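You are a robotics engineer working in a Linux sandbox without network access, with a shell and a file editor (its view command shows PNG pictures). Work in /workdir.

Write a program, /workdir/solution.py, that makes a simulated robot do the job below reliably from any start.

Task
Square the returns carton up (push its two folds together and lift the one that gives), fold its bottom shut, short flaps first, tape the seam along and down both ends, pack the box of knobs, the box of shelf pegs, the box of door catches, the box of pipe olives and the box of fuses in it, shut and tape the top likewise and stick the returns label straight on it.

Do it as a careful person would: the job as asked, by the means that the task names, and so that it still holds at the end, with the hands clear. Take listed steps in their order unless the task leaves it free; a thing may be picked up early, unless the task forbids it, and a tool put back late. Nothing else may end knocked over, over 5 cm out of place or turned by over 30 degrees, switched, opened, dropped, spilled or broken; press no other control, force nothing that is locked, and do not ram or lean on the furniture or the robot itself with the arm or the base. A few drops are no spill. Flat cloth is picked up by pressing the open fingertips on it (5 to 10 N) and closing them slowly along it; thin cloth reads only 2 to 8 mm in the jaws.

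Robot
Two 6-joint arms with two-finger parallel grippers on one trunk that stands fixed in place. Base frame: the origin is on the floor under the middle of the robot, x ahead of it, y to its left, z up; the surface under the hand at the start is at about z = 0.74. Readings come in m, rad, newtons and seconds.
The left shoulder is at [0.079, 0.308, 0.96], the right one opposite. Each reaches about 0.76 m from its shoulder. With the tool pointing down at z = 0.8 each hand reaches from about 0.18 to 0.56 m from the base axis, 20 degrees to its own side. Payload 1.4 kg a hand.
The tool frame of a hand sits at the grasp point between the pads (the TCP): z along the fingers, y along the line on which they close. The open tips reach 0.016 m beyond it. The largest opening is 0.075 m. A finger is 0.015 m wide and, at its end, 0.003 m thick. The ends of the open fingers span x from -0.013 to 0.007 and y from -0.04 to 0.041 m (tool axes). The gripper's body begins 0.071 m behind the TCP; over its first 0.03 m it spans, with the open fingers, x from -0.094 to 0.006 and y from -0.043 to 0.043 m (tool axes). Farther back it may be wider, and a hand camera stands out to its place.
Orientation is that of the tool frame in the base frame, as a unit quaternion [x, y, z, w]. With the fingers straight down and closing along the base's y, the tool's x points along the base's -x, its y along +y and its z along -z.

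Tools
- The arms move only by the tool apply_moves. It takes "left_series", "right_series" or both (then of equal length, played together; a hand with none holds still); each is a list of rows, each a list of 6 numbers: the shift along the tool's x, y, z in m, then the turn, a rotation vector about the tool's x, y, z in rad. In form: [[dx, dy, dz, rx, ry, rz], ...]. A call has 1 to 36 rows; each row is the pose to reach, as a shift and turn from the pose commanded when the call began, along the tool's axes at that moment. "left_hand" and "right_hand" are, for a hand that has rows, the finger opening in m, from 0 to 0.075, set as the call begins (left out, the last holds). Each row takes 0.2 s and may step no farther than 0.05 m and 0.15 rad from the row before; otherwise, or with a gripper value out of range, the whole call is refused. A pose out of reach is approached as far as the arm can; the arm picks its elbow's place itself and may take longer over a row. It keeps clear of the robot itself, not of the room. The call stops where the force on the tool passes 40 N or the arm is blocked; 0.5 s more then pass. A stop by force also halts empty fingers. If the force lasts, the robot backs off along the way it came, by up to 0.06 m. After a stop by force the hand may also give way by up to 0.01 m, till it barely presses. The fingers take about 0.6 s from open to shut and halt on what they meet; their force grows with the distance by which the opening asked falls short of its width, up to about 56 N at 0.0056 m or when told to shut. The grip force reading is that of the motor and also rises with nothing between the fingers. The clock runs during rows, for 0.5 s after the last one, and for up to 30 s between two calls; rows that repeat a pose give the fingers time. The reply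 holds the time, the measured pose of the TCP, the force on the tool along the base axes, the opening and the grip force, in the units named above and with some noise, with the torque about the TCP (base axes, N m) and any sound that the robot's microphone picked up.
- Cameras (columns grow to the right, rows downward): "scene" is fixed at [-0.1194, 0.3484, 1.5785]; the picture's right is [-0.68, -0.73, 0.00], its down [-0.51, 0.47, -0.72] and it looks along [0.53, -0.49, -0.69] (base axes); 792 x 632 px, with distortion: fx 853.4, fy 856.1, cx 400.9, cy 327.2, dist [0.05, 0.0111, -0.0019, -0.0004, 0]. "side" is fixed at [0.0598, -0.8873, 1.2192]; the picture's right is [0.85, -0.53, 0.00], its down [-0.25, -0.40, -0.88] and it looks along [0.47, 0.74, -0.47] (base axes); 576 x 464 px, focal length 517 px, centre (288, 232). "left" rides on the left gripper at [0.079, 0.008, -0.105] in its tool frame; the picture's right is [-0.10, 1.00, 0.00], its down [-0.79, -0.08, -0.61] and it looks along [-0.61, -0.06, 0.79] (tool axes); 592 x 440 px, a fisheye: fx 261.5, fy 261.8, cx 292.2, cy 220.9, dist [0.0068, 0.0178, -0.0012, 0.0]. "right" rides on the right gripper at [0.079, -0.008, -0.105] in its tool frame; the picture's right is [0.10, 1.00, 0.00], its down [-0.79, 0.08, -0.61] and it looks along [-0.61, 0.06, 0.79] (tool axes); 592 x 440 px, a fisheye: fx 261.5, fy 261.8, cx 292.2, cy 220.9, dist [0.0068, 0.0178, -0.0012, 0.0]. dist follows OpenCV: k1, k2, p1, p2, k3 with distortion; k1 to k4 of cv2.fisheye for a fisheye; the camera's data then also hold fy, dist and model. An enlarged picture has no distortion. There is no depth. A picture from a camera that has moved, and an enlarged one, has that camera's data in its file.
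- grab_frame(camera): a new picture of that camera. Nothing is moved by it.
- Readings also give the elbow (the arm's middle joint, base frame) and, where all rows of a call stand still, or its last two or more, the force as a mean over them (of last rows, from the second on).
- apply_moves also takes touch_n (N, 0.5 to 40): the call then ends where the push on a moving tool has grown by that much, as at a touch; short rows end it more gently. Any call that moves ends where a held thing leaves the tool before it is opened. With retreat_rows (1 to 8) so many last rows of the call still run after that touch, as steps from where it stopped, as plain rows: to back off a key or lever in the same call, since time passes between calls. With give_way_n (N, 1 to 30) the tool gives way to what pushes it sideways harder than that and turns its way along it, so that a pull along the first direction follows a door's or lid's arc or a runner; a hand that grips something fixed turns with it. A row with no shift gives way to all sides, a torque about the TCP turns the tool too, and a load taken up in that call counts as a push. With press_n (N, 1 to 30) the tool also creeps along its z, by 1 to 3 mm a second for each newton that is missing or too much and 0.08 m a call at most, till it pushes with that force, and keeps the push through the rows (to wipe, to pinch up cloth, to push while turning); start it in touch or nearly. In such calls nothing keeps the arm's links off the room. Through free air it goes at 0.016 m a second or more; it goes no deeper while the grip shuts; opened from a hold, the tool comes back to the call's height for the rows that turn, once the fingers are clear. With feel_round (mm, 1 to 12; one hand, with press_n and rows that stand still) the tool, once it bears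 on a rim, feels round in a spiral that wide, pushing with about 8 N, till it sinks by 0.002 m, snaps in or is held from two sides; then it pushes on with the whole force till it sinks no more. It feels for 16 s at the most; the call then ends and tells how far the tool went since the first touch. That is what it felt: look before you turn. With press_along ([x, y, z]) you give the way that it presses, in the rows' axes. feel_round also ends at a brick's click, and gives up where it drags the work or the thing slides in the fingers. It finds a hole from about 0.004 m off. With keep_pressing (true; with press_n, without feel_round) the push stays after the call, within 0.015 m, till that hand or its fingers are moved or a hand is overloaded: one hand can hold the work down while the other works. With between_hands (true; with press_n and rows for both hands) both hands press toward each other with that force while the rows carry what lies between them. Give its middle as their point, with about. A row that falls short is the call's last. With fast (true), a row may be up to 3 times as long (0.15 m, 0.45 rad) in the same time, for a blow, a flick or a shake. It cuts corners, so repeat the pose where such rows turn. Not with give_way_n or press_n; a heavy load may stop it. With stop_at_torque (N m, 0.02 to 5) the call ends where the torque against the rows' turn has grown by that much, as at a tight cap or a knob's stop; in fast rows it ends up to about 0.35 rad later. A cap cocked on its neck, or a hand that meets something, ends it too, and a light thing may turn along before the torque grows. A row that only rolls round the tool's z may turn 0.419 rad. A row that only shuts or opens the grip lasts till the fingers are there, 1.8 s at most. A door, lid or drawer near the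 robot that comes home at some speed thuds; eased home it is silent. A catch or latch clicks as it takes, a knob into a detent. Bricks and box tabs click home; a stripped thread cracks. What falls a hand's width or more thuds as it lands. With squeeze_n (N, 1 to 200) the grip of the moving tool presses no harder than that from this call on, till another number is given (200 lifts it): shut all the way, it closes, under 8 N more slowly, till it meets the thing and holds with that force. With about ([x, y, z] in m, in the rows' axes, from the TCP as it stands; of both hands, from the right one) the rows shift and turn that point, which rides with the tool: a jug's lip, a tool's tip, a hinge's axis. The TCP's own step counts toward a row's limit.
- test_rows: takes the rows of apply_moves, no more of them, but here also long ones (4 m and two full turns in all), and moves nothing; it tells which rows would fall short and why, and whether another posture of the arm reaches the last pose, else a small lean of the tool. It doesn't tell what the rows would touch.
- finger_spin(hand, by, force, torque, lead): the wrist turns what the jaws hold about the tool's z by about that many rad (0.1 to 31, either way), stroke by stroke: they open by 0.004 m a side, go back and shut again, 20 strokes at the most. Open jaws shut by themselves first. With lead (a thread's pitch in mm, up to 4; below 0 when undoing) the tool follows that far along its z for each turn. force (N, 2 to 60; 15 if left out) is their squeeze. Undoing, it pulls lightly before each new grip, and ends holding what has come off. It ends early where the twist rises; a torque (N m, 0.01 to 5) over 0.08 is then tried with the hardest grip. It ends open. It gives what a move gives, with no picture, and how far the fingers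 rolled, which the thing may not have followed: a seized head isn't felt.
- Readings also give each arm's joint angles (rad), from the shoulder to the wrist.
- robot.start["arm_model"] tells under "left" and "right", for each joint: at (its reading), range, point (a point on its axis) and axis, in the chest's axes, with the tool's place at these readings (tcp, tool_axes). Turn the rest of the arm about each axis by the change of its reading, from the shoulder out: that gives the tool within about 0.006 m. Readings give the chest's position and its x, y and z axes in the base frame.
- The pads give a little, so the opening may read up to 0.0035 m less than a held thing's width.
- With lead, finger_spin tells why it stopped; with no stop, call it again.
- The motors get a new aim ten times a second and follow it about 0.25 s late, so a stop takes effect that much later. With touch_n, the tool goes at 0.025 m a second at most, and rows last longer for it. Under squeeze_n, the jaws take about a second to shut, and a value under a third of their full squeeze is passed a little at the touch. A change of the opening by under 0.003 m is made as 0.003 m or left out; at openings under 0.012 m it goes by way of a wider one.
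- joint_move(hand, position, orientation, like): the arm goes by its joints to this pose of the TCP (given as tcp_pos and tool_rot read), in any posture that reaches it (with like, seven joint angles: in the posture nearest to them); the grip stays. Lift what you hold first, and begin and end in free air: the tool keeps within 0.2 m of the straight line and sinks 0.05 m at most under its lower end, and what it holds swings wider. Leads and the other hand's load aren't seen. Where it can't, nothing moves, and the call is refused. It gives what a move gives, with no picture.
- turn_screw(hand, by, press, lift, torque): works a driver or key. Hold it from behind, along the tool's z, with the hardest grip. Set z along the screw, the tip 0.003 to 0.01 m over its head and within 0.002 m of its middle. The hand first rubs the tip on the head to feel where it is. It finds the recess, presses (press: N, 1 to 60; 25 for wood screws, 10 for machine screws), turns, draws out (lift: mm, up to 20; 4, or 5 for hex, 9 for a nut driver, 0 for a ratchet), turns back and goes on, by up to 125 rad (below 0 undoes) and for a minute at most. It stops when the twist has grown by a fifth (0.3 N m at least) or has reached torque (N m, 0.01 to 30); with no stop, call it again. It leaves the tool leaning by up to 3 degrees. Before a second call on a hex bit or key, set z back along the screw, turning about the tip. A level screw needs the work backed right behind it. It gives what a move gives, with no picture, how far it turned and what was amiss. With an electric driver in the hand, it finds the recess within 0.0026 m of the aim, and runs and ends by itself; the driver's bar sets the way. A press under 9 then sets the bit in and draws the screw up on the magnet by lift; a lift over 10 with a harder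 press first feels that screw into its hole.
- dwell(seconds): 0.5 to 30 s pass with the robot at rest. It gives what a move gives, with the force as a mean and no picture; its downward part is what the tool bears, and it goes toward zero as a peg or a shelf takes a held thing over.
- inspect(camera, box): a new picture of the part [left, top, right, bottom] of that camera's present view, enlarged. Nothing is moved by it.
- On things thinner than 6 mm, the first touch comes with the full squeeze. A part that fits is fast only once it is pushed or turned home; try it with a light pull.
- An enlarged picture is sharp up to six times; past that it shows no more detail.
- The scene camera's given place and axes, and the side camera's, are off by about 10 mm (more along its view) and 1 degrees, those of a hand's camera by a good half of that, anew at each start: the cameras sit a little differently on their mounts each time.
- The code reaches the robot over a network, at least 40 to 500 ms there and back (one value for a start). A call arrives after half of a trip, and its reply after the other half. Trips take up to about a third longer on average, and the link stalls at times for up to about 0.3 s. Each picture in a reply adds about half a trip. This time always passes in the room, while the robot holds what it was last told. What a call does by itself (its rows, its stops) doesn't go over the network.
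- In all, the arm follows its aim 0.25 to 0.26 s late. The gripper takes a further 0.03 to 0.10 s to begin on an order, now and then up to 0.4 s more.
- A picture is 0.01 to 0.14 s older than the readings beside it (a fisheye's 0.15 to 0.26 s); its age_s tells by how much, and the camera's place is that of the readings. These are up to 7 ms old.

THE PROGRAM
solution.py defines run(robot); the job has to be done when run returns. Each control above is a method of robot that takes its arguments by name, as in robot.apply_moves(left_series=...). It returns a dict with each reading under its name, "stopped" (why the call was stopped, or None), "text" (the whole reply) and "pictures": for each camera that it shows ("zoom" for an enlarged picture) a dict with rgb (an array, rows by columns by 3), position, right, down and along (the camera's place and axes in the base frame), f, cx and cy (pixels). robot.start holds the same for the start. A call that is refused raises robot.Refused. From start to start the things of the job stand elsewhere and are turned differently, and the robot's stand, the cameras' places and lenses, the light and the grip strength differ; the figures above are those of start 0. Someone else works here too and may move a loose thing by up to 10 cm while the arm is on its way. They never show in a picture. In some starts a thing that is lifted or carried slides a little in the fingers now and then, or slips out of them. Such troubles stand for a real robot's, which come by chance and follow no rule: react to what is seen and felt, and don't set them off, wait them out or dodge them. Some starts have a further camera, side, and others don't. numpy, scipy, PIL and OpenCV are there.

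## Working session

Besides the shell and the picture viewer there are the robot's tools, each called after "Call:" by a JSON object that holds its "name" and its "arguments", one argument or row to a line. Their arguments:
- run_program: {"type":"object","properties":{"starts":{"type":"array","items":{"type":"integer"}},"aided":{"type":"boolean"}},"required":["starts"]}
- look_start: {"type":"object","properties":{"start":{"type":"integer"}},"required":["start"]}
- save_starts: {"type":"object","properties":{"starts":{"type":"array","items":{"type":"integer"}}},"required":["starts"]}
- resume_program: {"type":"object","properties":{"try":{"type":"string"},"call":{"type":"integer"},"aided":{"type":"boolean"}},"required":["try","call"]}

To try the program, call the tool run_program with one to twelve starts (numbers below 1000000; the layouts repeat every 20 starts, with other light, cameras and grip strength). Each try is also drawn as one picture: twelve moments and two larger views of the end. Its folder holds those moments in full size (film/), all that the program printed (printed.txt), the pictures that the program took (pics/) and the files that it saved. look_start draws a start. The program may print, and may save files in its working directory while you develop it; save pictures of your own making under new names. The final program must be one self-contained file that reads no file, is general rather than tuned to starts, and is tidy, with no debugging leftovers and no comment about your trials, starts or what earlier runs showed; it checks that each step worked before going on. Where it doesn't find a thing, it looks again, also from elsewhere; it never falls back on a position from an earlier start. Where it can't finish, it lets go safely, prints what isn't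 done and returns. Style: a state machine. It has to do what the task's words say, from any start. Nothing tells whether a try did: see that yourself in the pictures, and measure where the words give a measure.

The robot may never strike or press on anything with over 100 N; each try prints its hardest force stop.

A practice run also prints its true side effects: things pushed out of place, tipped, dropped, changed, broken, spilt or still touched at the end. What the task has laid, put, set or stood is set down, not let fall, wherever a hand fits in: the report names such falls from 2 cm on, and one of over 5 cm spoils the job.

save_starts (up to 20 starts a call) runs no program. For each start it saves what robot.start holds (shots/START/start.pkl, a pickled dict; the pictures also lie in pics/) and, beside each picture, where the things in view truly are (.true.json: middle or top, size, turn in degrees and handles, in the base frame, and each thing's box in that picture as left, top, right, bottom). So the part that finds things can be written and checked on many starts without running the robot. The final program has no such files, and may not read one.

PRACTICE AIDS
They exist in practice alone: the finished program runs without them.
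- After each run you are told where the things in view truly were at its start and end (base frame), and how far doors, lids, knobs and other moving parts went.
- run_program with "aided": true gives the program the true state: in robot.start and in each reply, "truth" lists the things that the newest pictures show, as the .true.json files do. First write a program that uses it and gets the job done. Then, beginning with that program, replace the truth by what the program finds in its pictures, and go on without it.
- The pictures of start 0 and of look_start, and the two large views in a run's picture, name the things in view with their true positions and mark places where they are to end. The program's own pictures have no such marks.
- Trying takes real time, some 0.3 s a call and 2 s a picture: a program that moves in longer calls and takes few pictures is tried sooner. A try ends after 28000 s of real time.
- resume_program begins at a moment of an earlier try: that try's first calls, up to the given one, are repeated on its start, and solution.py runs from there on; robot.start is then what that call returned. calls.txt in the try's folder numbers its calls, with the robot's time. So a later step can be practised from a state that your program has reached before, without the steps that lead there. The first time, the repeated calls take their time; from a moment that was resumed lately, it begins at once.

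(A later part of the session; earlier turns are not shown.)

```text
truly, parts that move: returns carton left bottom flap turns from 90 (shut) to 0 (open) degrees: 0 at the start, 0 to 146.3 on the way, 89.7 at the end; returns carton front bottom flap turns from 90 (shut) to 0 (open) degrees: 0 at the start, -3 to 90.3 on the way, 90 at the end; returns carton left wall turns from 90 (shut) to 0 (open) degrees: 2 at the start, 2 to 135 on the way, 89.1 at the end; returns carton back bottom flap turns from 90 (shut) to 0 (open) degrees: 0 at the start, -4.5 to 90.3 on the way, 90 at the end; returns carton left top flap turns from 90 (shut) to 0 (open) degrees: 0 at the start, 0 to 145.2 on the way, 90 at the end; returns carton front top flap turns from 90 (shut) to 0 (open) degrees: 0 at the start, -1.5 to 90.3 on the way, 90.3 at the end; returns carton right bottom flap turns from 90 (shut) to 0 (open) degrees: -0 at the start, -1.1 to 150.3 on the way, 89.7 at the end; returns carton back wall turns from 90 (shut) to 0 (open) degrees: 178 at the start, 45 to 178 on the way, 90.9 at the end
While trying to pack the boxes: the door catches isn't where it was thought to be.
The carton is packed, taped and labelled.

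start 563: the program ran to its end; ended at 1048 s after 963 calls; force stops 0; side effects: none; picture: runs/096_start563/film.png
truly, at the start (base frame, m): returns carton middle [0.408, -0.199, 0.742], turned -70.0 degrees; box of knobs middle [0.345, 0.019, 0.758], turned 7.0 degrees; returns carton inside top [0.367, -0.214, 0.828], turned -70.0 degrees; box of shelf pegs middle [0.455, 0.074, 0.755], turned 13.0 degrees; box of door catches middle [0.402, 0.175, 0.757], turned -140.0 degrees; box of pipe olives middle [0.479, 0.0, 0.756], turned 5.0 degrees; box of fuses middle [0.591, -0.034, 0.754], turned -157.0 degrees; returns label middle [0.589, 0.101, 0.815], turned -53.0 degrees; returns carton left bottom flap middle [0.312, -0.197, 0.749], turned to 0.0 degrees (shut 90.0, open 0.0); returns carton left wall middle [0.396, -0.166, 0.749], turned to 2.0 degrees (shut 90.0, open 0.0); returns carton front bottom flap middle [0.32, -0.231, 0.742], turned to 0.0 degrees (shut 90.0, open 0.0); returns carton left top flap middle [0.481, -0.135, 0.749], turned to 0.0 degrees (shut 90.0, open 0.0); returns carton front top flap middle [0.497, -0.166, 0.742], turned to 0.0 degrees (shut 90.0, open 0.0); returns carton back bottom flap middle [0.379, -0.391, 0.752], turned to 0.0 degrees (shut 90.0, open 0.0); returns carton back wall middle [0.467, -0.358, 0.752], turned to 178.0 degrees (shut 90.0, open 0.0); returns carton right bottom flap middle [0.395, -0.422, 0.745], turned to -0.0 degrees (shut 90.0, open 0.0)
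truly, at the end (base frame, m): returns carton middle [0.536, -0.099, 0.792], turned -48.0 degrees; box of knobs middle [0.508, -0.12, 0.765], turned -47.0 degrees; box of shelf pegs middle [0.473, -0.155, 0.758], turned 132.0 degrees; box of door catches middle [0.43, -0.194, 0.764], turned -47.0 degrees; box of pipe olives middle [0.504, -0.128, 0.799], turned -47.0 degrees; returns label middle [0.506, -0.123, 0.845], turned -139.0 degrees; returns carton back top flap middle [0.439, -0.186, 0.843], turned to 90.2 degrees (shut 90.0, open 0.0); returns carton right top flap middle [0.524, -0.216, 0.839], turned to 90.7 degrees (shut 90.0, open 0.0); returns carton front top flap middle [0.504, -0.127, 0.843], turned to 90.3 degrees (shut 90.0, open 0.0); returns carton left top flap middle [0.419, -0.098, 0.839], turned to 90.0 degrees (shut 90.0, open 0.0); returns carton back wall middle [0.407, -0.215, 0.792], turned to 90.4 degrees (shut 90.0, open 0.0); returns carton right wall middle [0.553, -0.248, 0.792], turned to 89.6 degrees (shut 90.0, open 0.0); returns carton back bottom flap middle [0.439, -0.186, 0.742], turned to 90.0 degrees (shut 90.0, open 0.0); returns carton left wall middle [0.39, -0.066, 0.792], turned to 89.6 degrees (shut 90.0, open 0.0); returns carton right bottom flap middle [0.524, -0.216, 0.745], turned to 89.7 degrees (shut 90.0, open 0.0); returns carton front bottom flap middle [0.504, -0.127, 0.742], turned to 90.0 degrees (shut 90.0, open 0.0)
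truly, parts that move: returns carton left bottom flap turns from 90 (shut) to 0 (open) degrees: 0 at the start, -0.2 to 149.6 on the way, 89.7 at the end; returns carton left wall turns from 90 (shut) to 0 (open) degrees: 2 at the start, 2 to 135 on the way, 89.6 at the end; returns carton front bottom flap turns from 90 (shut) to 0 (open) degrees: 0 at the start, -2.9 to 90.3 on the way, 90 at the end; returns carton left top flap turns from 90 (shut) to 0 (open) degrees: 0 at the start, -0.5 to 148.3 on the way, 90 at the end; returns carton front top flap turns from 90 (shut) to 0 (open) degrees: 0 at the start, -2.1 to 90.3 on the way, 90.3 at the end; returns carton back bottom flap turns from 90 (shut) to 0 (open) degrees: 0 at the start, -4.9 to 90.3 on the way, 90 at the end; returns carton back wall turns from 90 (shut) to 0 (open) degrees: 178 at the start, 45 to 178 on the way, 90.4 at the end; returns carton right bottom flap turns from 90 (shut) to 0 (open) degrees: -0 at the start, -1.3 to 144.3 on the way, 89.7 at the end
The carton is packed, taped and labelled.

start 564: the program ran to its end; ended at 1084 s after 950 calls; force stops 0; side effects: none; picture: runs/096_start564/film.png
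truly, at the start (base frame, m): returns carton middle [0.368, -0.279, 0.742], turned -73.0 degrees; box of knobs middle [0.381, -0.052, 0.758], turned -13.0 degrees; returns carton inside top [0.326, -0.292, 0.828], turned -73.0 degrees; box of shelf pegs middle [0.601, 0.165, 0.755], turned -20.0 degrees; box of door catches middle [0.298, 0.156, 0.757], turned 100.0 degrees; box of pipe olives middle [0.398, 0.032, 0.756], turned 162.0 degrees; box of fuses middle [0.562, -0.116, 0.754], turned -141.0 degrees; returns label middle [0.53, 0.055, 0.815], turned -90.0 degrees; returns carton left bottom flap middle [0.272, -0.272, 0.749], turned to 0.0 degrees (shut 90.0, open 0.0); returns carton front bottom flap middle [0.278, -0.306, 0.742], turned to 0.0 degrees (shut 90.0, open 0.0); returns carton left wall middle [0.358, -0.246, 0.749], turned to 2.0 degrees (shut 90.0, open 0.0); returns carton left top flap middle [0.445, -0.22, 0.749], turned to 0.0 degrees (shut 90.0, open 0.0); returns carton back bottom flap middle [0.327, -0.469, 0.752], turned to 0.0 degrees (shut 90.0, open 0.0); returns carton front top flap middle [0.458, -0.253, 0.742], turned to 0.0 degrees (shut 90.0, open 0.0); returns carton back wall middle [0.417, -0.442, 0.752], turned to 178.0 degrees (shut 90.0, open 0.0); returns carton right bottom flap middle [0.341, -0.502, 0.745], turned to -0.0 degrees (shut 90.0, open 0.0)
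truly, at the end (base frame, m): returns carton middle [0.532, -0.108, 0.792], turned -52.0 degrees; box of knobs middle [0.502, -0.128, 0.765], turned -51.0 degrees; returns carton inside top [0.465, -0.162, 0.748], turned -52.0 degrees; returns label middle [0.427, -0.191, 0.845], turned -142.0 degrees; returns carton back top flap middle [0.431, -0.19, 0.843], turned to 90.4 degrees (shut 90.0, open 0.0); returns carton right top flap middle [0.514, -0.224, 0.837], turned to 92.9 degrees (shut 90.0, open 0.0); returns carton front top flap middle [0.499, -0.135, 0.843], turned to 90.4 degrees (shut 90.0, open 0.0); returns carton left top flap middle [0.416, -0.101, 0.838], turned to 91.6 degrees (shut 90.0, open 0.0); returns carton back wall middle [0.397, -0.217, 0.792], turned to 90.3 degrees (shut 90.0, open 0.0); returns carton right wall middle [0.54, -0.258, 0.792], turned to 89.7 degrees (shut 90.0, open 0.0); returns carton back bottom flap middle [0.431, -0.19, 0.742], turned to 90.0 degrees (shut 90.0, open 0.0); returns carton left wall middle [0.389, -0.067, 0.792], turned to 89.7 degrees (shut 90.0, open 0.0); returns carton right bottom flap middle [0.514, -0.224, 0.745], turned to 89.7 degrees (shut 90.0, open 0.0); returns carton front bottom flap middle [0.499, -0.135, 0.742], turned to 90.0 degrees (shut 90.0, open 0.0); returns carton left bottom flap middle [0.416, -0.101, 0.745], turned to 89.7 degrees (shut 90.0, open 0.0); label feeder middle [0.556, 0.055, 0.777], turned -90.0 degrees
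truly, parts that move: returns carton left bottom flap turns from 90 (shut) to 0 (open) degrees: 0 at the start, -0.5 to 142.4 on the way, 89.7 at the end; returns carton front bottom flap turns from 90 (shut) to 0 (open) degrees: 0 at the start, -4.4 to 90.3 on the way, 90 at the end; returns carton left wall turns from 90 (shut) to 0 (open) degrees: 2 at the start, 2 to 135 on the way, 89.7 at the end; returns carton left top flap turns from 90 (shut) to 0 (open) degrees: 0 at the start, -0.5 to 151.1 on the way, 91.6 at the end; returns carton back bottom flap turns from 90 (shut) to 0 (open) degrees: 0 at the start, -4.3 to 90.3 on the way, 90 at the end; returns carton front top flap turns from 90 (shut) to 0 (open) degrees: 0 at the start, -1.1 to 90.4 on the way, 90.4 at the end; returns carton back wall turns from 90 (shut) to 0 (open) degrees: 178 at the start, 45 to 178 on the way, 90.3 at the end; returns carton right bottom flap turns from 90 (shut) to 0 (open) degrees: -0 at the start, -0.2 to 142.3 on the way, 89.7 at the end
While trying to turn the carton over: stopped in row 17 (left hand): the arm was blocked (hand on something outside).
The carton is packed, taped and labelled.

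start 565: the program ran to its end; ended at 1075 s after 954 calls; force stops 0; side effects: none; picture: runs/096_start565/film.png
truly, at the start (base frame, m): returns carton middle [0.425, -0.195, 0.742], turned -90.0 degrees; box of knobs middle [0.269, 0.078, 0.758], turned -95.0 degrees; returns carton inside top [0.38, -0.195, 0.828], turned -90.0 degrees; box of shelf pegs middle [0.381, 0.075, 0.755], turned -163.0 degrees; box of door catches middle [0.388, 0.18, 0.757], turned 10.0 degrees; box of pipe olives middle [0.635, -0.014, 0.756], turned 130.0 degrees; box of fuses middle [0.55, -0.007, 0.754], turned 2.0 degrees; returns label middle [0.53, 0.105, 0.815], turned -90.0 degrees; returns carton front bottom flap middle [0.331, -0.195, 0.742], turned to 0.0 degrees (shut 90.0, open 0.0); returns carton left bottom flap middle [0.335, -0.16, 0.749], turned to 0.0 degrees (shut 90.0, open 0.0); returns carton left wall middle [0.425, -0.16, 0.749], turned to 2.0 degrees (shut 90.0, open 0.0); returns carton back bottom flap middle [0.331, -0.365, 0.752], turned to 0.0 degrees (shut 90.0, open 0.0); returns carton back wall middle [0.425, -0.365, 0.752], turned to 178.0 degrees (shut 90.0, open 0.0); returns carton right bottom flap middle [0.335, -0.4, 0.745], turned to -0.0 degrees (shut 90.0, open 0.0); returns carton right wall middle [0.425, -0.4, 0.745], turned to 2.0 degrees (shut 90.0, open 0.0); returns carton left top flap middle [0.515, -0.16, 0.749], turned to 0.0 degrees (shut 90.0, open 0.0)
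truly, at the end (base frame, m): returns carton middle [0.538, -0.098, 0.792], turned -48.0 degrees; box of knobs middle [0.512, -0.123, 0.765], turned -48.0 degrees; box of shelf pegs middle [0.472, -0.158, 0.758], turned 132.0 degrees; box of door catches middle [0.429, -0.194, 0.764], turned 132.0 degrees; box of pipe olives middle [0.509, -0.128, 0.799], turned -48.0 degrees; returns label middle [0.506, -0.123, 0.845], turned -137.0 degrees; returns carton back top flap middle [0.442, -0.187, 0.843], turned to 90.2 degrees (shut 90.0, open 0.0); returns carton right top flap middle [0.526, -0.216, 0.839], turned to 90.3 degrees (shut 90.0, open 0.0); returns carton front top flap middle [0.506, -0.127, 0.843], turned to 90.3 degrees (shut 90.0, open 0.0); returns carton left top flap middle [0.422, -0.097, 0.838], turned to 91.2 degrees (shut 90.0, open 0.0); returns carton back wall middle [0.41, -0.215, 0.792], turned to 91.1 degrees (shut 90.0, open 0.0); returns carton right wall middle [0.555, -0.248, 0.792], turned to 88.9 degrees (shut 90.0, open 0.0); returns carton back bottom flap middle [0.442, -0.187, 0.742], turned to 90.0 degrees (shut 90.0, open 0.0); returns carton left wall middle [0.393, -0.066, 0.792], turned to 88.9 degrees (shut 90.0, open 0.0); returns carton right bottom flap middle [0.526, -0.216, 0.745], turned to 89.7 degrees (shut 90.0, open 0.0); returns carton front bottom flap middle [0.506, -0.127, 0.742], turned to 90.0 degrees (shut 90.0, open 0.0)
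truly, parts that move: returns carton front bottom flap turns from 90 (shut) to 0 (open) degrees: 0 at the start, -3.9 to 90.3 on the way, 90 at the end; returns carton left bottom flap turns from 90 (shut) to 0 (open) degrees: 0 at the start, -0.3 to 153.5 on the way, 89.7 at the end; returns carton left wall turns from 90 (shut) to 0 (open) degrees: 2 at the start, 2 to 135 on the way, 88.9 at the end; returns carton back bottom flap turns from 90 (shut) to 0 (open) degrees: 0 at the start, -4.2 to 90.3 on the way, 90 at the end; returns carton back wall turns from 90 (shut) to 0 (open) degrees: 178 at the start, 45 to 178 on the way, 91.1 at the end; returns carton right bottom flap turns from 90 (shut) to 0 (open) degrees: -0 at the start, -0.8 to 149.1 on the way, 89.7 at the end; returns carton right wall turns from 90 (shut) to 0 (open) degrees: 2 at the start, 2 to 135 on the way, 88.9 at the end; returns carton left top flap turns from 90 (shut) to 0 (open) degrees: 0 at the start, -0.4 to 152 on the way, 91.2 at the end
While trying to make room for the carton: the left hand doesn't get down round the fuses.
The carton is packed, taped and labelled.

start 566: the program ran to its end; ended at 1121 s after 1020 calls; force stops 0; side effects: none; picture: runs/096_start566/film.png
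truly, at the start (base frame, m): returns carton middle [0.461, -0.215, 0.742], turned -65.0 degrees; box of knobs middle [0.468, 0.015, 0.758], turned 83.0 degrees; returns carton inside top [0.421, -0.234, 0.828], turned -65.0 degrees; box of shelf pegs middle [0.454, 0.145, 0.755], turned 133.0 degrees; box of door catches middle [0.374, 0.012, 0.757], turned -123.0 degrees; box of pipe olives middle [0.744, -0.113, 0.756], turned 114.0 degrees; box of fuses middle [0.617, -0.077, 0.754], turned -147.0 degrees; returns label middle [0.597, 0.097, 0.815], turned -79.0 degrees; returns carton left bottom flap middle [0.365, -0.221, 0.749], turned to 0.0 degrees (shut 90.0, open 0.0); returns carton front bottom flap middle [0.376, -0.255, 0.742], turned to 0.0 degrees (shut 90.0, open 0.0); returns carton left wall middle [0.446, -0.183, 0.749], turned to 2.0 degrees (shut 90.0, open 0.0); returns carton back bottom flap middle [0.449, -0.408, 0.752], turned to 0.0 degrees (shut 90.0, open 0.0); returns carton left top flap middle [0.527, -0.144, 0.749], turned to 0.0 degrees (shut 90.0, open 0.0); returns carton right bottom flap middle [0.468, -0.438, 0.745], turned to -0.0 degrees (shut 90.0, open 0.0); returns carton front top flap middle [0.546, -0.174, 0.742], turned to 0.0 degrees (shut 90.0, open 0.0); returns carton back wall middle [0.534, -0.368, 0.752], turned to 178.0 degrees (shut 90.0, open 0.0)
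truly, at the end (base frame, m): returns carton middle [0.535, -0.096, 0.792], turned -48.0 degrees; box of knobs middle [0.506, -0.121, 0.765], turned -48.0 degrees; box of pipe olives middle [0.504, -0.13, 0.799], turned -48.0 degrees; returns label middle [0.506, -0.125, 0.845], turned -140.0 degrees; returns carton back top flap middle [0.44, -0.186, 0.843], turned to 90.3 degrees (shut 90.0, open 0.0); returns carton right top flap middle [0.523, -0.215, 0.837], turned to 92.9 degrees (shut 90.0, open 0.0); returns carton front top flap middle [0.502, -0.125, 0.843], turned to 90.3 degrees (shut 90.0, open 0.0); returns carton back wall middle [0.408, -0.215, 0.792], turned to 91.7 degrees (shut 90.0, open 0.0); returns carton left top flap middle [0.42, -0.096, 0.839], turned to 90.1 degrees (shut 90.0, open 0.0); returns carton right wall middle [0.552, -0.246, 0.792], turned to 88.3 degrees (shut 90.0, open 0.0); returns carton back bottom flap middle [0.44, -0.186, 0.742], turned to 90.0 degrees (shut 90.0, open 0.0); returns carton left wall middle [0.39, -0.064, 0.792], turned to 88.3 degrees (shut 90.0, open 0.0); label feeder middle [0.623, 0.102, 0.777], turned -79.0 degrees
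truly, parts that move: returns carton left bottom flap turns from 90 (shut) to 0 (open) degrees: 0 at the start, 0 to 153.4 on the way, 89.7 at the end; returns carton front bottom flap turns from 90 (shut) to 0 (open) degrees: 0 at the start, -3.6 to 90.3 on the way, 90 at the end; returns carton left wall turns from 90 (shut) to 0 (open) degrees: 2 at the start, 2 to 135 on the way, 88.3 at the end; returns carton back bottom flap turns from 90 (shut) to 0 (open) degrees: 0 at the start, -2.3 to 90.4 on the way, 90 at the end; returns carton left top flap turns from 90 (shut) to 0 (open) degrees: 0 at the start, -0.3 to 143.5 on the way, 90.1 at the end; returns carton right bottom flap turns from 90 (shut) to 0 (open) degrees: -0 at the start, -0.9 to 154.1 on the way, 89.7 at the end; returns carton front top flap turns from 90 (shut) to 0 (open) degrees: 0 at the start, -0.7 to 90.3 on the way, 90.3 at the end; returns carton back wall turns from 90 (shut) to 0 (open) degrees: 178 at the start, 45 to 178 on the way, 91.7 at the end
While trying to tape the bottom: stopped in row 3 (right hand): the held thing left the tool.
The carton is packed, taped and labelled.

start 567: the program ran to its end; ended at 1181 s after 934 calls; force stops 0; side effects: none; picture: runs/096_start567/film.png
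truly, at the start (base frame, m): returns carton middle [0.409, -0.207, 0.742], turned -64.0 degrees; box of knobs middle [0.349, 0.018, 0.758], turned 63.0 degrees; returns carton inside top [0.369, -0.227, 0.828], turned -64.0 degrees; box of shelf pegs middle [0.474, 0.02, 0.755], turned -82.0 degrees; box of door catches middle [0.501, 0.134, 0.757], turned 139.0 degrees; box of pipe olives middle [0.366, 0.197, 0.756], turned -174.0 degrees; box of fuses middle [0.621, -0.036, 0.754], turned -92.0 degrees; returns label middle [0.636, 0.101, 0.815], turned -70.0 degrees; returns carton left bottom flap middle [0.313, -0.215, 0.749], turned to 0.0 degrees (shut 90.0, open 0.0); returns carton front bottom flap middle [0.325, -0.248, 0.742], turned to 0.0 degrees (shut 90.0, open 0.0); returns carton left wall middle [0.394, -0.176, 0.749], turned to 2.0 degrees (shut 90.0, open 0.0); returns carton left top flap middle [0.475, -0.137, 0.749], turned to 0.0 degrees (shut 90.0, open 0.0); returns carton front top flap middle [0.494, -0.167, 0.742], turned to 0.0 degrees (shut 90.0, open 0.0); returns carton back bottom flap middle [0.398, -0.401, 0.752], turned to 0.0 degrees (shut 90.0, open 0.0); returns carton back wall middle [0.482, -0.361, 0.752], turned to 178.0 degrees (shut 90.0, open 0.0); returns carton right bottom flap middle [0.416, -0.431, 0.745], turned to -0.0 degrees (shut 90.0, open 0.0)
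truly, at the end (base frame, m): returns carton middle [0.532, -0.093, 0.792], turned -51.0 degrees; box of knobs middle [0.503, -0.114, 0.765], turned -51.0 degrees; returns carton inside top [0.465, -0.147, 0.748], turned -51.0 degrees; box of shelf pegs middle [0.462, -0.15, 0.758], turned 129.0 degrees; box of door catches middle [0.418, -0.185, 0.764], turned -51.0 degrees; box of pipe olives middle [0.5, -0.121, 0.799], turned 129.0 degrees; box of fuses middle [0.427, -0.176, 0.795], turned -51.0 degrees; returns label middle [0.501, -0.117, 0.845], turned -142.0 degrees; returns carton back top flap middle [0.432, -0.176, 0.843], turned to 90.2 degrees (shut 90.0, open 0.0); returns carton right top flap middle [0.514, -0.209, 0.838], turned to 91.3 degrees (shut 90.0, open 0.0); returns carton front top flap middle [0.499, -0.12, 0.843], turned to 90.3 degrees (shut 90.0, open 0.0); returns carton back wall middle [0.398, -0.203, 0.792], turned to 90.8 degrees (shut 90.0, open 0.0); returns carton left top flap middle [0.416, -0.086, 0.839], turned to 90.0 degrees (shut 90.0, open 0.0); returns carton right wall middle [0.542, -0.243, 0.792], turned to 89.2 degrees (shut 90.0, open 0.0); returns carton back bottom flap middle [0.432, -0.176, 0.742], turned to 90.0 degrees (shut 90.0, open 0.0); returns carton left wall middle [0.389, -0.053, 0.792], turned to 89.2 degrees (shut 90.0, open 0.0)
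truly, parts that move: returns carton left bottom flap turns from 90 (shut) to 0 (open) degrees: 0 at the start, 0 to 149.1 on the way, 89.7 at the end; returns carton front bottom flap turns from 90 (shut) to 0 (open) degrees: 0 at the start, -2.8 to 90.3 on the way, 90 at the end; returns carton left wall turns from 90 (shut) to 0 (open) degrees: 2 at the start, 2 to 135 on the way, 89.2 at the end; returns carton left top flap turns from 90 (shut) to 0 (open) degrees: 0 at the start, 0 to 146.6 on the way, 90 at the end; returns carton front top flap turns from 90 (shut) to 0 (open) degrees: 0 at the start, -1.4 to 90.3 on the way, 90.3 at the end; returns carton back bottom flap turns from 90 (shut) to 0 (open) degrees: 0 at the start, -2.2 to 90.3 on the way, 90 at the end; returns carton back wall turns from 90 (shut) to 0 (open) degrees: 178 at the start, 45 to 178 on the way, 90.8 at the end; returns carton right bottom flap turns from 90 (shut) to 0 (open) degrees: -0 at the start, -0.7 to 149.8 on the way, 89.7 at the end
The carton is packed, taped and labelled.

start 568: the program ran to its end; ended at 1311 s after 910 calls; force stops 0; side effects: none; picture: runs/096_start568/film.png
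truly, at the start (base frame, m): box of knobs middle [0.345, -0.139, 0.758], turned -49.0 degrees; returns carton inside top [0.486, -0.146, 0.828], turned -89.0 degrees; box of shelf pegs middle [0.346, 0.013, 0.755], turned -14.0 degrees; box of door catches middle [0.372, 0.133, 0.757], turned 95.0 degrees; box of pipe olives middle [0.453, 0.036, 0.756], turned -56.0 degrees; box of fuses middle [0.475, 0.164, 0.754], turned 127.0 degrees; returns label middle [0.621, 0.092, 0.815], turned -123.0 degrees; returns carton left bottom flap middle [0.441, -0.112, 0.749], turned to 0.0 degrees (shut 90.0, open 0.0); returns carton front bottom flap middle [0.437, -0.147, 0.742], turned to 0.0 degrees (shut 90.0, open 0.0); returns carton back bottom flap middle [0.439, -0.317, 0.752], turned to 0.0 degrees (shut 90.0, open 0.0); returns carton left wall middle [0.531, -0.111, 0.749], turned to 2.0 degrees (shut 90.0, open 0.0); returns carton right bottom flap middle [0.443, -0.352, 0.745], turned to -0.0 degrees (shut 90.0, open 0.0); returns carton back wall middle [0.533, -0.316, 0.752], turned to 178.0 degrees (shut 90.0, open 0.0); label feeder middle [0.643, 0.078, 0.777], turned -123.0 degrees; returns carton right wall middle [0.533, -0.351, 0.745], turned to 2.0 degrees (shut 90.0, open 0.0); returns carton left top flap middle [0.621, -0.11, 0.749], turned to 0.0 degrees (shut 90.0, open 0.0)
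truly, at the end (base frame, m): returns carton middle [0.536, -0.097, 0.792], turned -49.0 degrees; box of knobs middle [0.514, -0.122, 0.765], turned 133.0 degrees; returns carton inside top [0.471, -0.154, 0.748], turned -49.0 degrees; box of shelf pegs middle [0.48, -0.155, 0.76], turned 129.0 degrees; box of door catches middle [0.435, -0.191, 0.764], turned -50.0 degrees; box of pipe olives middle [0.508, -0.128, 0.799], turned 131.0 degrees; box of fuses middle [0.439, -0.187, 0.795], turned -49.0 degrees; returns label middle [0.506, -0.126, 0.845], turned -137.0 degrees; returns carton back top flap middle [0.442, -0.188, 0.843], turned to 90.2 degrees (shut 90.0, open 0.0); returns carton right top flap middle [0.524, -0.217, 0.839], turned to 90.0 degrees (shut 90.0, open 0.0); returns carton front top flap middle [0.503, -0.125, 0.843], turned to 90.3 degrees (shut 90.0, open 0.0); returns carton left top flap middle [0.422, -0.097, 0.838], turned to 91.4 degrees (shut 90.0, open 0.0); returns carton left wall middle [0.392, -0.065, 0.792], turned to 87.7 degrees (shut 90.0, open 0.0); returns carton back wall middle [0.41, -0.216, 0.792], turned to 92.3 degrees (shut 90.0, open 0.0); returns carton right wall middle [0.553, -0.248, 0.792], turned to 87.7 degrees (shut 90.0, open 0.0); returns carton back bottom flap middle [0.442, -0.188, 0.742], turned to 90.0 degrees (shut 90.0, open 0.0)
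truly, parts that move: returns carton left bottom flap turns from 90 (shut) to 0 (open) degrees: 0 at the start, -0.2 to 153 on the way, 89.7 at the end; returns carton front bottom flap turns from 90 (shut) to 0 (open) degrees: 0 at the start, -3.5 to 90.3 on the way, 90 at the end; returns carton back bottom flap turns from 90 (shut) to 0 (open) degrees: 0 at the start, -4.6 to 90.4 on the way, 90 at the end; returns carton left wall turns from 90 (shut) to 0 (open) degrees: 2 at the start, 2 to 135 on the way, 87.7 at the end; returns carton right bottom flap turns from 90 (shut) to 0 (open) degrees: -0 at the start, -0.4 to 154.6 on the way, 89.7 at the end; returns carton back wall turns from 90 (shut) to 0 (open) degrees: 178 at the start, 45 to 178 on the way, 92.3 at the end; returns carton right wall turns from 90 (shut) to 0 (open) degrees: 2 at the start, 2 to 135 on the way, 87.7 at the end; returns carton left top flap turns from 90 (shut) to 0 (open) degrees: 0 at the start, 0 to 151.9 on the way, 91.4 at the end
The carton is packed, taped and labelled.

start 569: the program ran to its end; ended at 1143 s after 1005 calls; force stops 0; side effects: none; picture: runs/096_start569/film.png
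truly, at the start (base frame, m): returns carton middle [0.443, -0.173, 0.742], turned -94.0 degrees; box of knobs middle [0.452, 0.02, 0.758], turned 102.0 degrees; returns carton inside top [0.398, -0.17, 0.828], turned -94.0 degrees; box of shelf pegs middle [0.37, 0.151, 0.755], turned 1.0 degrees; box of door catches middle [0.395, 0.24, 0.757], turned 126.0 degrees; box of pipe olives middle [0.707, -0.035, 0.756], turned 94.0 degrees; box of fuses middle [0.623, 0.043, 0.754], turned -170.0 degrees; returns label middle [0.567, 0.215, 0.815], turned -95.0 degrees; returns carton front bottom flap middle [0.349, -0.166, 0.742], turned to 0.0 degrees (shut 90.0, open 0.0); returns carton left bottom flap middle [0.356, -0.131, 0.749], turned to 0.0 degrees (shut 90.0, open 0.0); returns carton back bottom flap middle [0.337, -0.336, 0.752], turned to 0.0 degrees (shut 90.0, open 0.0); returns carton left wall middle [0.445, -0.138, 0.749], turned to 2.0 degrees (shut 90.0, open 0.0); returns carton back wall middle [0.431, -0.342, 0.752], turned to 178.0 degrees (shut 90.0, open 0.0); returns carton right bottom flap middle [0.338, -0.371, 0.745], turned to -0.0 degrees (shut 90.0, open 0.0); returns carton right wall middle [0.428, -0.378, 0.745], turned to 2.0 degrees (shut 90.0, open 0.0); returns carton front top flap middle [0.536, -0.18, 0.742], turned to 0.0 degrees (shut 90.0, open 0.0)
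truly, at the end (base frame, m): returns carton middle [0.535, -0.099, 0.792], turned -48.0 degrees; box of knobs middle [0.512, -0.125, 0.765], turned -46.0 degrees; returns carton inside top [0.471, -0.158, 0.748], turned -48.0 degrees; box of shelf pegs middle [0.473, -0.158, 0.76], turned -50.0 degrees; box of door catches middle [0.433, -0.197, 0.764], turned 131.0 degrees; box of pipe olives middle [0.507, -0.13, 0.799], turned -48.0 degrees; box of fuses middle [0.44, -0.19, 0.795], turned 132.0 degrees; returns label middle [0.504, -0.127, 0.845], turned -137.0 degrees; returns carton back top flap middle [0.442, -0.191, 0.843], turned to 90.2 degrees (shut 90.0, open 0.0); returns carton front top flap middle [0.503, -0.128, 0.843], turned to 90.3 degrees (shut 90.0, open 0.0); returns carton right top flap middle [0.525, -0.219, 0.839], turned to 90.5 degrees (shut 90.0, open 0.0); returns carton left top flap middle [0.42, -0.101, 0.838], turned to 91.5 degrees (shut 90.0, open 0.0); returns carton back wall middle [0.41, -0.22, 0.792], turned to 91.8 degrees (shut 90.0, open 0.0); returns carton left wall middle [0.39, -0.07, 0.792], turned to 88.2 degrees (shut 90.0, open 0.0); returns carton right wall middle [0.555, -0.25, 0.792], turned to 88.2 degrees (shut 90.0, open 0.0); returns carton back bottom flap middle [0.442, -0.191, 0.742], turned to 90.0 degrees (shut 90.0, open 0.0)
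truly, parts that move: returns carton front bottom flap turns from 90 (shut) to 0 (open) degrees: 0 at the start, -3.2 to 90.3 on the way, 90 at the end; returns carton left bottom flap turns from 90 (shut) to 0 (open) degrees: 0 at the start, -0.1 to 151.5 on the way, 89.7 at the end; returns carton back bottom flap turns from 90 (shut) to 0 (open) degrees: 0 at the start, -4.5 to 90.3 on the way, 90 at the end; returns carton left wall turns from 90 (shut) to 0 (open) degrees: 2 at the start, 2 to 135 on the way, 88.2 at the end; returns carton back wall turns from 90 (shut) to 0 (open) degrees: 178 at the start, 45 to 178 on the way, 91.8 at the end; returns carton right bottom flap turns from 90 (shut) to 0 (open) degrees: -0 at the start, -0.2 to 144.9 on the way, 89.7 at the end; returns carton right wall turns from 90 (shut) to 0 (open) degrees: 2 at the start, 2 to 135 on the way, 88.2 at the end; returns carton front top flap turns from 90 (shut) to 0 (open) degrees: 0 at the start, -1.5 to 90.3 on the way, 90.3 at the end
While trying to make room for the carton: stopped in row 11 (right hand): the arm was blocked (hand on something outside).
While trying to make room for the carton: the pipe olives isn't where it was thought to be.
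The carton is packed, taped and labelled.

start 570: the program ran to its end; ended at 1057 s after 891 calls; force stops 0; side effects: none; picture: runs/096_start570/film.png
truly, at the start (base frame, m): returns carton middle [0.425, -0.195, 0.742], turned -90.0 degrees; box of knobs middle [0.285, 0.142, 0.758], turned -66.0 degrees; returns carton inside top [0.38, -0.195, 0.828], turned -90.0 degrees; box of shelf pegs middle [0.41, 0.079, 0.755], turned -4.0 degrees; box of door catches middle [0.398, 0.206, 0.757], turned 108.0 degrees; box of pipe olives middle [0.445, -0.005, 0.756], turned -5.0 degrees; box of fuses middle [0.608, -0.047, 0.754], turned 23.0 degrees; returns label middle [0.53, 0.105, 0.815], turned -90.0 degrees; returns carton left bottom flap middle [0.335, -0.16, 0.749], turned to 0.0 degrees (shut 90.0, open 0.0); returns carton front bottom flap middle [0.331, -0.195, 0.742], turned to 0.0 degrees (shut 90.0, open 0.0); returns carton left wall middle [0.425, -0.16, 0.749], turned to 2.0 degrees (shut 90.0, open 0.0); returns carton back bottom flap middle [0.331, -0.365, 0.752], turned to 0.0 degrees (shut 90.0, open 0.0); returns carton back wall middle [0.425, -0.365, 0.752], turned to 178.0 degrees (shut 90.0, open 0.0); returns carton left top flap middle [0.515, -0.16, 0.749], turned to 0.0 degrees (shut 90.0, open 0.0); returns carton front top flap middle [0.519, -0.195, 0.742], turned to 0.0 degrees (shut 90.0, open 0.0); returns carton right bottom flap middle [0.335, -0.4, 0.745], turned to -0.0 degrees (shut 90.0, open 0.0)
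truly, at the end (base frame, m): returns carton middle [0.54, -0.102, 0.792], turned -48.0 degrees; box of knobs middle [0.514, -0.125, 0.765], turned 132.0 degrees; returns label middle [0.509, -0.129, 0.845], turned -138.0 degrees; returns carton back top flap middle [0.445, -0.192, 0.843], turned to 90.4 degrees (shut 90.0, open 0.0); returns carton right top flap middle [0.528, -0.221, 0.834], turned to 96.2 degrees (shut 90.0, open 0.0); returns carton back wall middle [0.413, -0.22, 0.792], turned to 91.5 degrees (shut 90.0, open 0.0); returns carton front top flap middle [0.508, -0.131, 0.843], turned to 90.3 degrees (shut 90.0, open 0.0); returns carton left top flap middle [0.425, -0.102, 0.838], turned to 91.7 degrees (shut 90.0, open 0.0); returns carton right wall middle [0.557, -0.252, 0.792], turned to 88.5 degrees (shut 90.0, open 0.0); returns carton back bottom flap middle [0.445, -0.192, 0.742], turned to 90.0 degrees (shut 90.0, open 0.0); returns carton right bottom flap middle [0.528, -0.221, 0.745], turned to 89.7 degrees (shut 90.0, open 0.0); returns carton left wall middle [0.396, -0.07, 0.792], turned to 88.5 degrees (shut 90.0, open 0.0); label feeder middle [0.556, 0.105, 0.777], turned -90.0 degrees; carton leaflet middle [0.809, -0.28, 0.873], turned -90.0 degrees; red tape gun middle [0.447, -0.622, 0.769], turned 21.0 degrees
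truly, parts that move: returns carton left bottom flap turns from 90 (shut) to 0 (open) degrees: 0 at the start, -0.1 to 151.9 on the way, 89.7 at the end; returns carton front bottom flap turns from 90 (shut) to 0 (open) degrees: 0 at the start, -4.4 to 90.3 on the way, 90 at the end; returns carton left wall turns from 90 (shut) to 0 (open) degrees: 2 at the start, 2 to 135 on the way, 88.5 at the end; returns carton back bottom flap turns from 90 (shut) to 0 (open) degrees: 0 at the start, -4.6 to 90.3 on the way, 90 at the end; returns carton back wall turns from 90 (shut) to 0 (open) degrees: 178 at the start, 45 to 178 on the way, 91.5 at the end; returns carton left top flap turns from 90 (shut) to 0 (open) degrees: 0 at the start, -0.1 to 152.3 on the way, 91.7 at the end; returns carton front top flap turns from 90 (shut) to 0 (open) degrees: 0 at the start, -0.9 to 90.4 on the way, 90.3 at the end; returns carton right bottom flap turns from 90 (shut) to 0 (open) degrees: -0 at the start, -0.3 to 150.8 on the way, 89.7 at the end
The carton is packed, taped and labelled.

start 571: the program ran to its end; ended at 1111 s after 918 calls; force stops 0; side effects: none; picture: runs/096_start571/film.png
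truly, at the start (base frame, m): returns carton middle [0.412, -0.087, 0.742], turned -71.0 degrees; box of knobs middle [0.235, 0.152, 0.758], turned 3.0 degrees; returns carton inside top [0.37, -0.102, 0.828], turned -71.0 degrees; box of shelf pegs middle [0.405, 0.196, 0.755], turned 133.0 degrees; box of door catches middle [0.383, 0.318, 0.757], turned -26.0 degrees; box of pipe olives middle [0.606, 0.094, 0.756], turned -140.0 degrees; box of fuses middle [0.359, 0.104, 0.754], turned -20.0 degrees; returns label middle [0.521, 0.219, 0.815], turned -95.0 degrees; returns carton left bottom flap middle [0.316, -0.084, 0.749], turned to 0.0 degrees (shut 90.0, open 0.0); returns carton front bottom flap middle [0.324, -0.118, 0.742], turned to 0.0 degrees (shut 90.0, open 0.0); returns carton left wall middle [0.401, -0.054, 0.749], turned to 2.0 degrees (shut 90.0, open 0.0); label feeder middle [0.547, 0.217, 0.777], turned -95.0 degrees; returns carton left top flap middle [0.486, -0.025, 0.749], turned to 0.0 degrees (shut 90.0, open 0.0); returns carton back bottom flap middle [0.379, -0.279, 0.752], turned to 0.0 degrees (shut 90.0, open 0.0); returns carton front top flap middle [0.501, -0.057, 0.742], turned to 0.0 degrees (shut 90.0, open 0.0); returns carton right bottom flap middle [0.394, -0.311, 0.745], turned to -0.0 degrees (shut 90.0, open 0.0)
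truly, at the end (base frame, m): returns carton middle [0.526, -0.099, 0.792], turned -50.0 degrees; returns carton inside top [0.46, -0.155, 0.748], turned -50.0 degrees; box of shelf pegs middle [0.462, -0.157, 0.758], turned 130.0 degrees; box of door catches middle [0.419, -0.192, 0.764], turned -51.0 degrees; box of pipe olives middle [0.498, -0.131, 0.799], turned -50.0 degrees; box of fuses middle [0.426, -0.186, 0.795], turned 130.0 degrees; returns label middle [0.495, -0.127, 0.845], turned -139.0 degrees; returns carton back top flap middle [0.431, -0.188, 0.843], turned to 90.2 degrees (shut 90.0, open 0.0); returns carton right top flap middle [0.511, -0.218, 0.839], turned to 90.0 degrees (shut 90.0, open 0.0); returns carton front top flap middle [0.493, -0.127, 0.843], turned to 90.3 degrees (shut 90.0, open 0.0); returns carton left top flap middle [0.413, -0.096, 0.838], turned to 91.0 degrees (shut 90.0, open 0.0); returns carton back wall middle [0.398, -0.215, 0.792], turned to 92.3 degrees (shut 90.0, open 0.0); returns carton right wall middle [0.54, -0.25, 0.792], turned to 87.7 degrees (shut 90.0, open 0.0); returns carton back bottom flap middle [0.431, -0.188, 0.742], turned to 90.0 degrees (shut 90.0, open 0.0); returns carton left wall middle [0.384, -0.064, 0.792], turned to 87.7 degrees (shut 90.0, open 0.0); returns carton right bottom flap middle [0.511, -0.218, 0.745], turned to 89.7 degrees (shut 90.0, open 0.0)
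truly, parts that move: returns carton left bottom flap turns from 90 (shut) to 0 (open) degrees: 0 at the start, 0 to 154.3 on the way, 89.7 at the end; returns carton front bottom flap turns from 90 (shut) to 0 (open) degrees: 0 at the start, -11.4 to 90.4 on the way, 90 at the end; returns carton left wall turns from 90 (shut) to 0 (open) degrees: 2 at the start, 2 to 135 on the way, 87.7 at the end; returns carton left top flap turns from 90 (shut) to 0 (open) degrees: 0 at the start, -0.1 to 151.8 on the way, 91 at the end; returns carton back bottom flap turns from 90 (shut) to 0 (open) degrees: 0 at the start, -5.4 to 90.4 on the way, 90 at the end; returns carton front top flap turns from 90 (shut) to 0 (open) degrees: 0 at the start, -1.5 to 90.3 on the way, 90.3 at the end; returns carton right bottom flap turns from 90 (shut) to 0 (open) degrees: -0 at the start, -1.1 to 155 on the way, 89.7 at the end; returns carton back wall turns from 90 (shut) to 0 (open) degrees: 178 at the start, 45 to 178 on the way, 92.3 at the end
The carton is packed, taped and labelled.
```

```bash
cd /workdir; cmp solution.py bak/solution_096.py && echo same; cat tmp/ends.py; echo ------; cat tmp/tapes.py; ./py tmp/ends.py 096
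```

```text
same
"""last enlarged side/scene picture of each start of a run, tiled; ./py tmp/ends.py RUN"""
import cv2,sys,glob,numpy as np
ims=[]
for d in sorted(glob.glob(f'/workdir/runs/{sys.argv[1]}_*')):
    im=cv2.imread(d+'/film.png');h,w=im.shape[:2]
    k=int(sys.argv[2]) if len(sys.argv)>2 else 0
    im=im[int(h*0.53):,k*w//2:(k+1)*w//2]
    im=cv2.resize(im,(520,390),interpolation=cv2.INTER_AREA)
    cv2.putText(im,d.split('start')[-1],(4,16),0,0.55,(0,255,255),2);ims.append(im)
ims+=[0*ims[0]]*(-len(ims)%3)
cv2.imwrite('/workdir/tmp/a.png',np.vstack([np.hstack(ims[i:i+3]) for i in range(0,len(ims),3)]))
------
"""tape-check pictures of a stripped run: RUN which(0 bottom,1 top) first last"""
import cv2,sys,glob,os,numpy as np
rows=[]
which=int(sys.argv[2])
for d in sorted(glob.glob(f'/workdir/runs/{sys.argv[1]}_*'))[int(sys.argv[3]):int(sys.argv[4])]:
    L=[l.split() for l in open(d+'/calls.txt') if l[0].isdigit()]
    calls=[int(l[0]) for l in L if l[3] in('grab_frame','inspect')]
    fs=sorted(glob.glob(d+'/pics/*.png'),key=lambda f:int(os.path.basename(f).split('_')[0]))[-len(calls):]
    cam=[os.path.basename(f).split('_')[1][:-4] for f in fs]
    hits=[i for i in range(3,len(fs)-3) if cam[i:i+3]==['right','right','left'] and calls[i]-calls[i-1]>1 and 1<calls[i+1]-calls[i]<8 and 1<calls[i+2]-calls[i+1]<8 and calls[i]>200]
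    print(d[-3:],[calls[i] for i in hits])
    low=[i for i in hits if calls[i]<calls[-1]*0.62]; high=[i for i in hits if calls[i]>=calls[-1]*0.62]
    i=(high if which else low)[-1]
    ims=[]
    for k in range(3):
        im=cv2.resize(cv2.imread(fs[i+k]),(390,290),interpolation=cv2.INTER_AREA)
        cv2.putText(im,f'{d[-3:]} {calls[i+k]}',(4,16),0,0.55,(0,255,255),2);ims.append(im)
    rows.append(np.vstack(ims))
cv2.imwrite('/workdir/tmp/a.png',np.hstack(rows) if len(rows)<=4 else cv2.resize(np.vstack([np.hstack(rows[:len(rows)//2]),np.hstack(rows[len(rows)//2:])]),None,fx=0.72,fy=0.72,interpolation=cv2.INTER_AREA))
```

View /workdir/tmp/a.png

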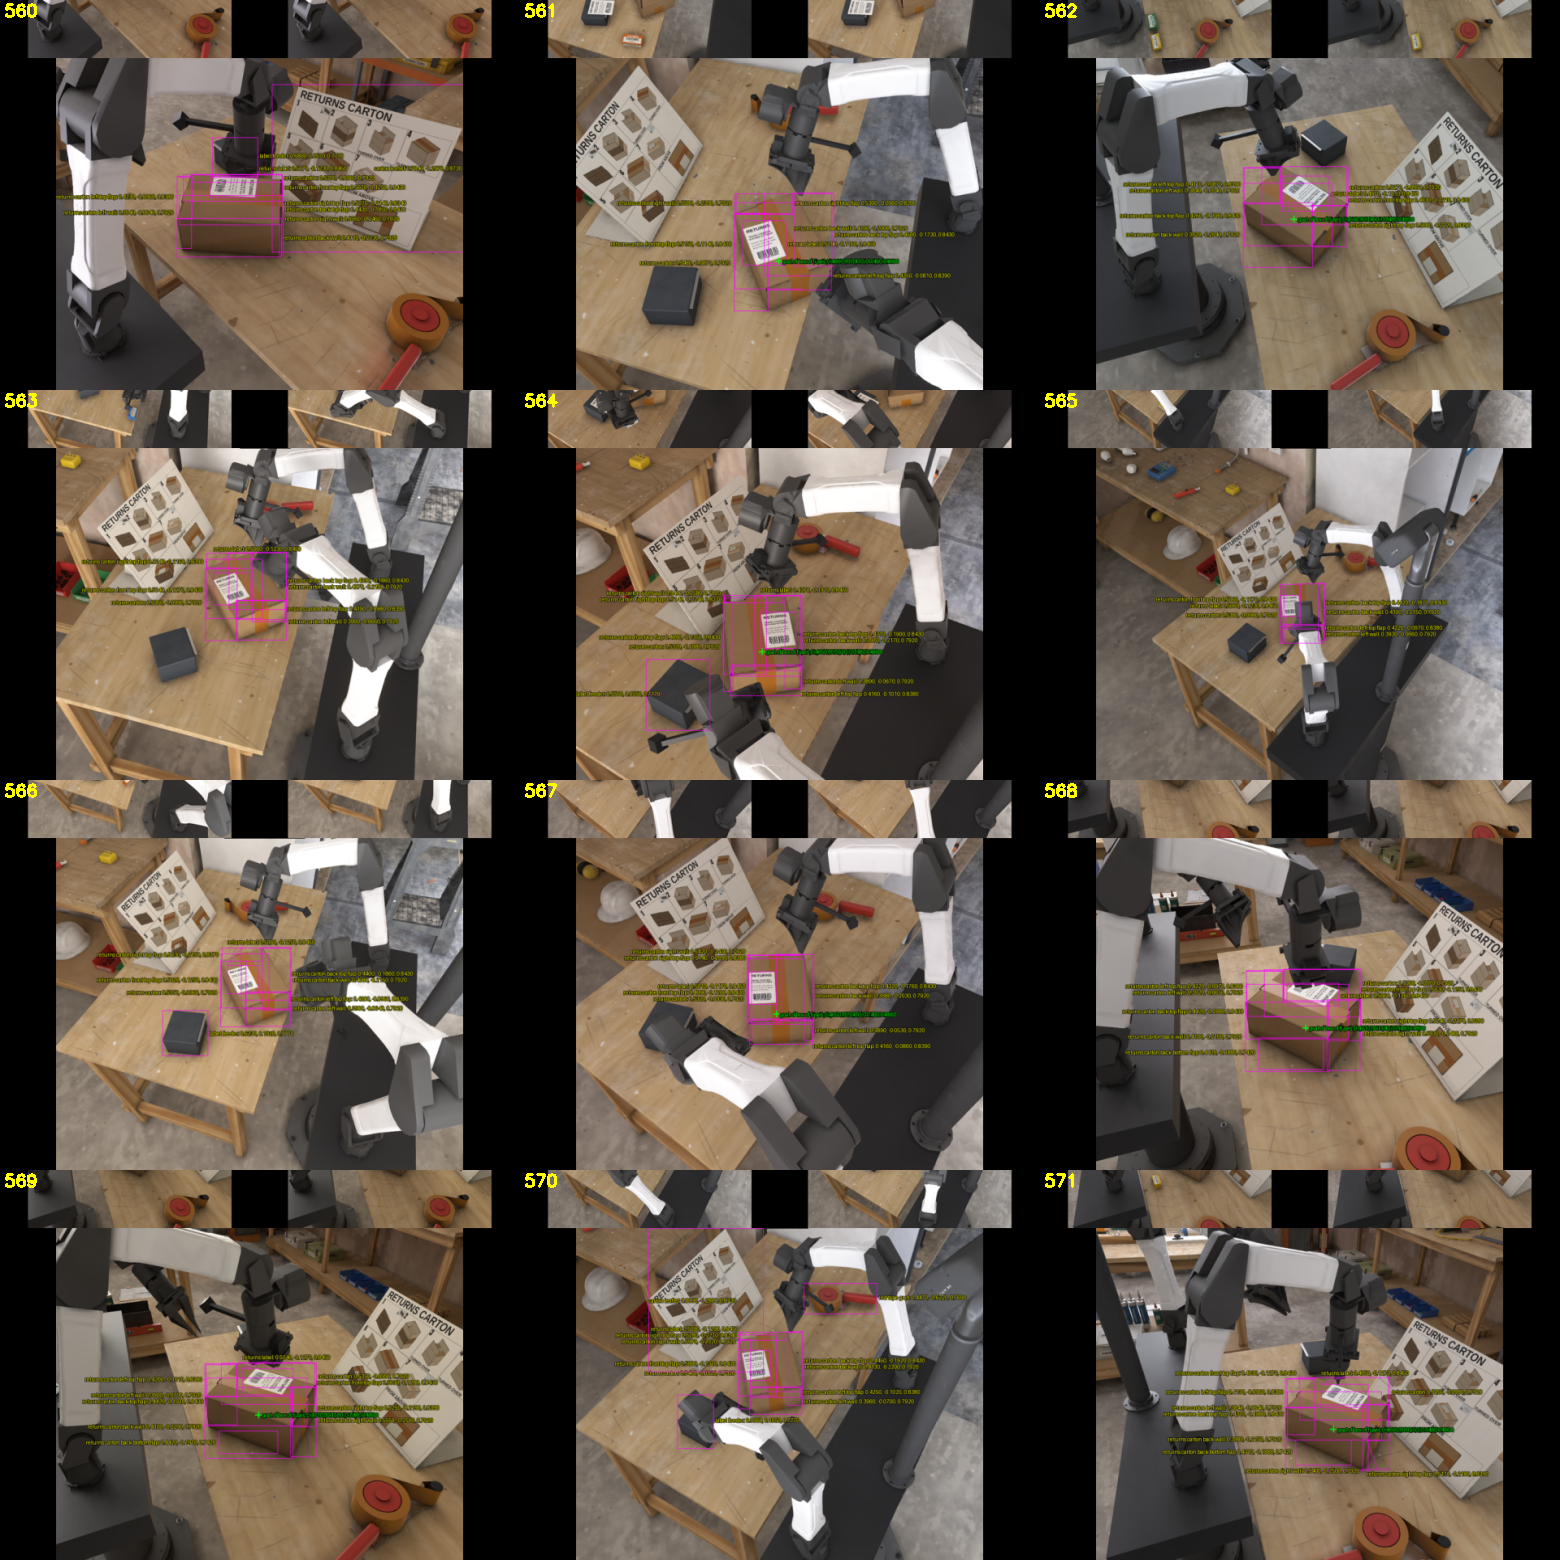

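```bash
cd /workdir; ./py tmp/tapes.py 096 0 0 12; cp tmp/a.png tmp/t0.png; ./py tmp/tapes.py 096 1 0 12 >/dev/null; cp tmp/a.png tmp/t1.png
```

```text
560 [397, 961]
561 [446, 958]
562 [450, 850]
563 [384, 912]
564 [400, 877]
565 [419, 898]
566 [483, 954]
567 [416, 860]
568 [422, 839]
569 [451, 939]
570 [377, 839]
571 [399, 849]
```

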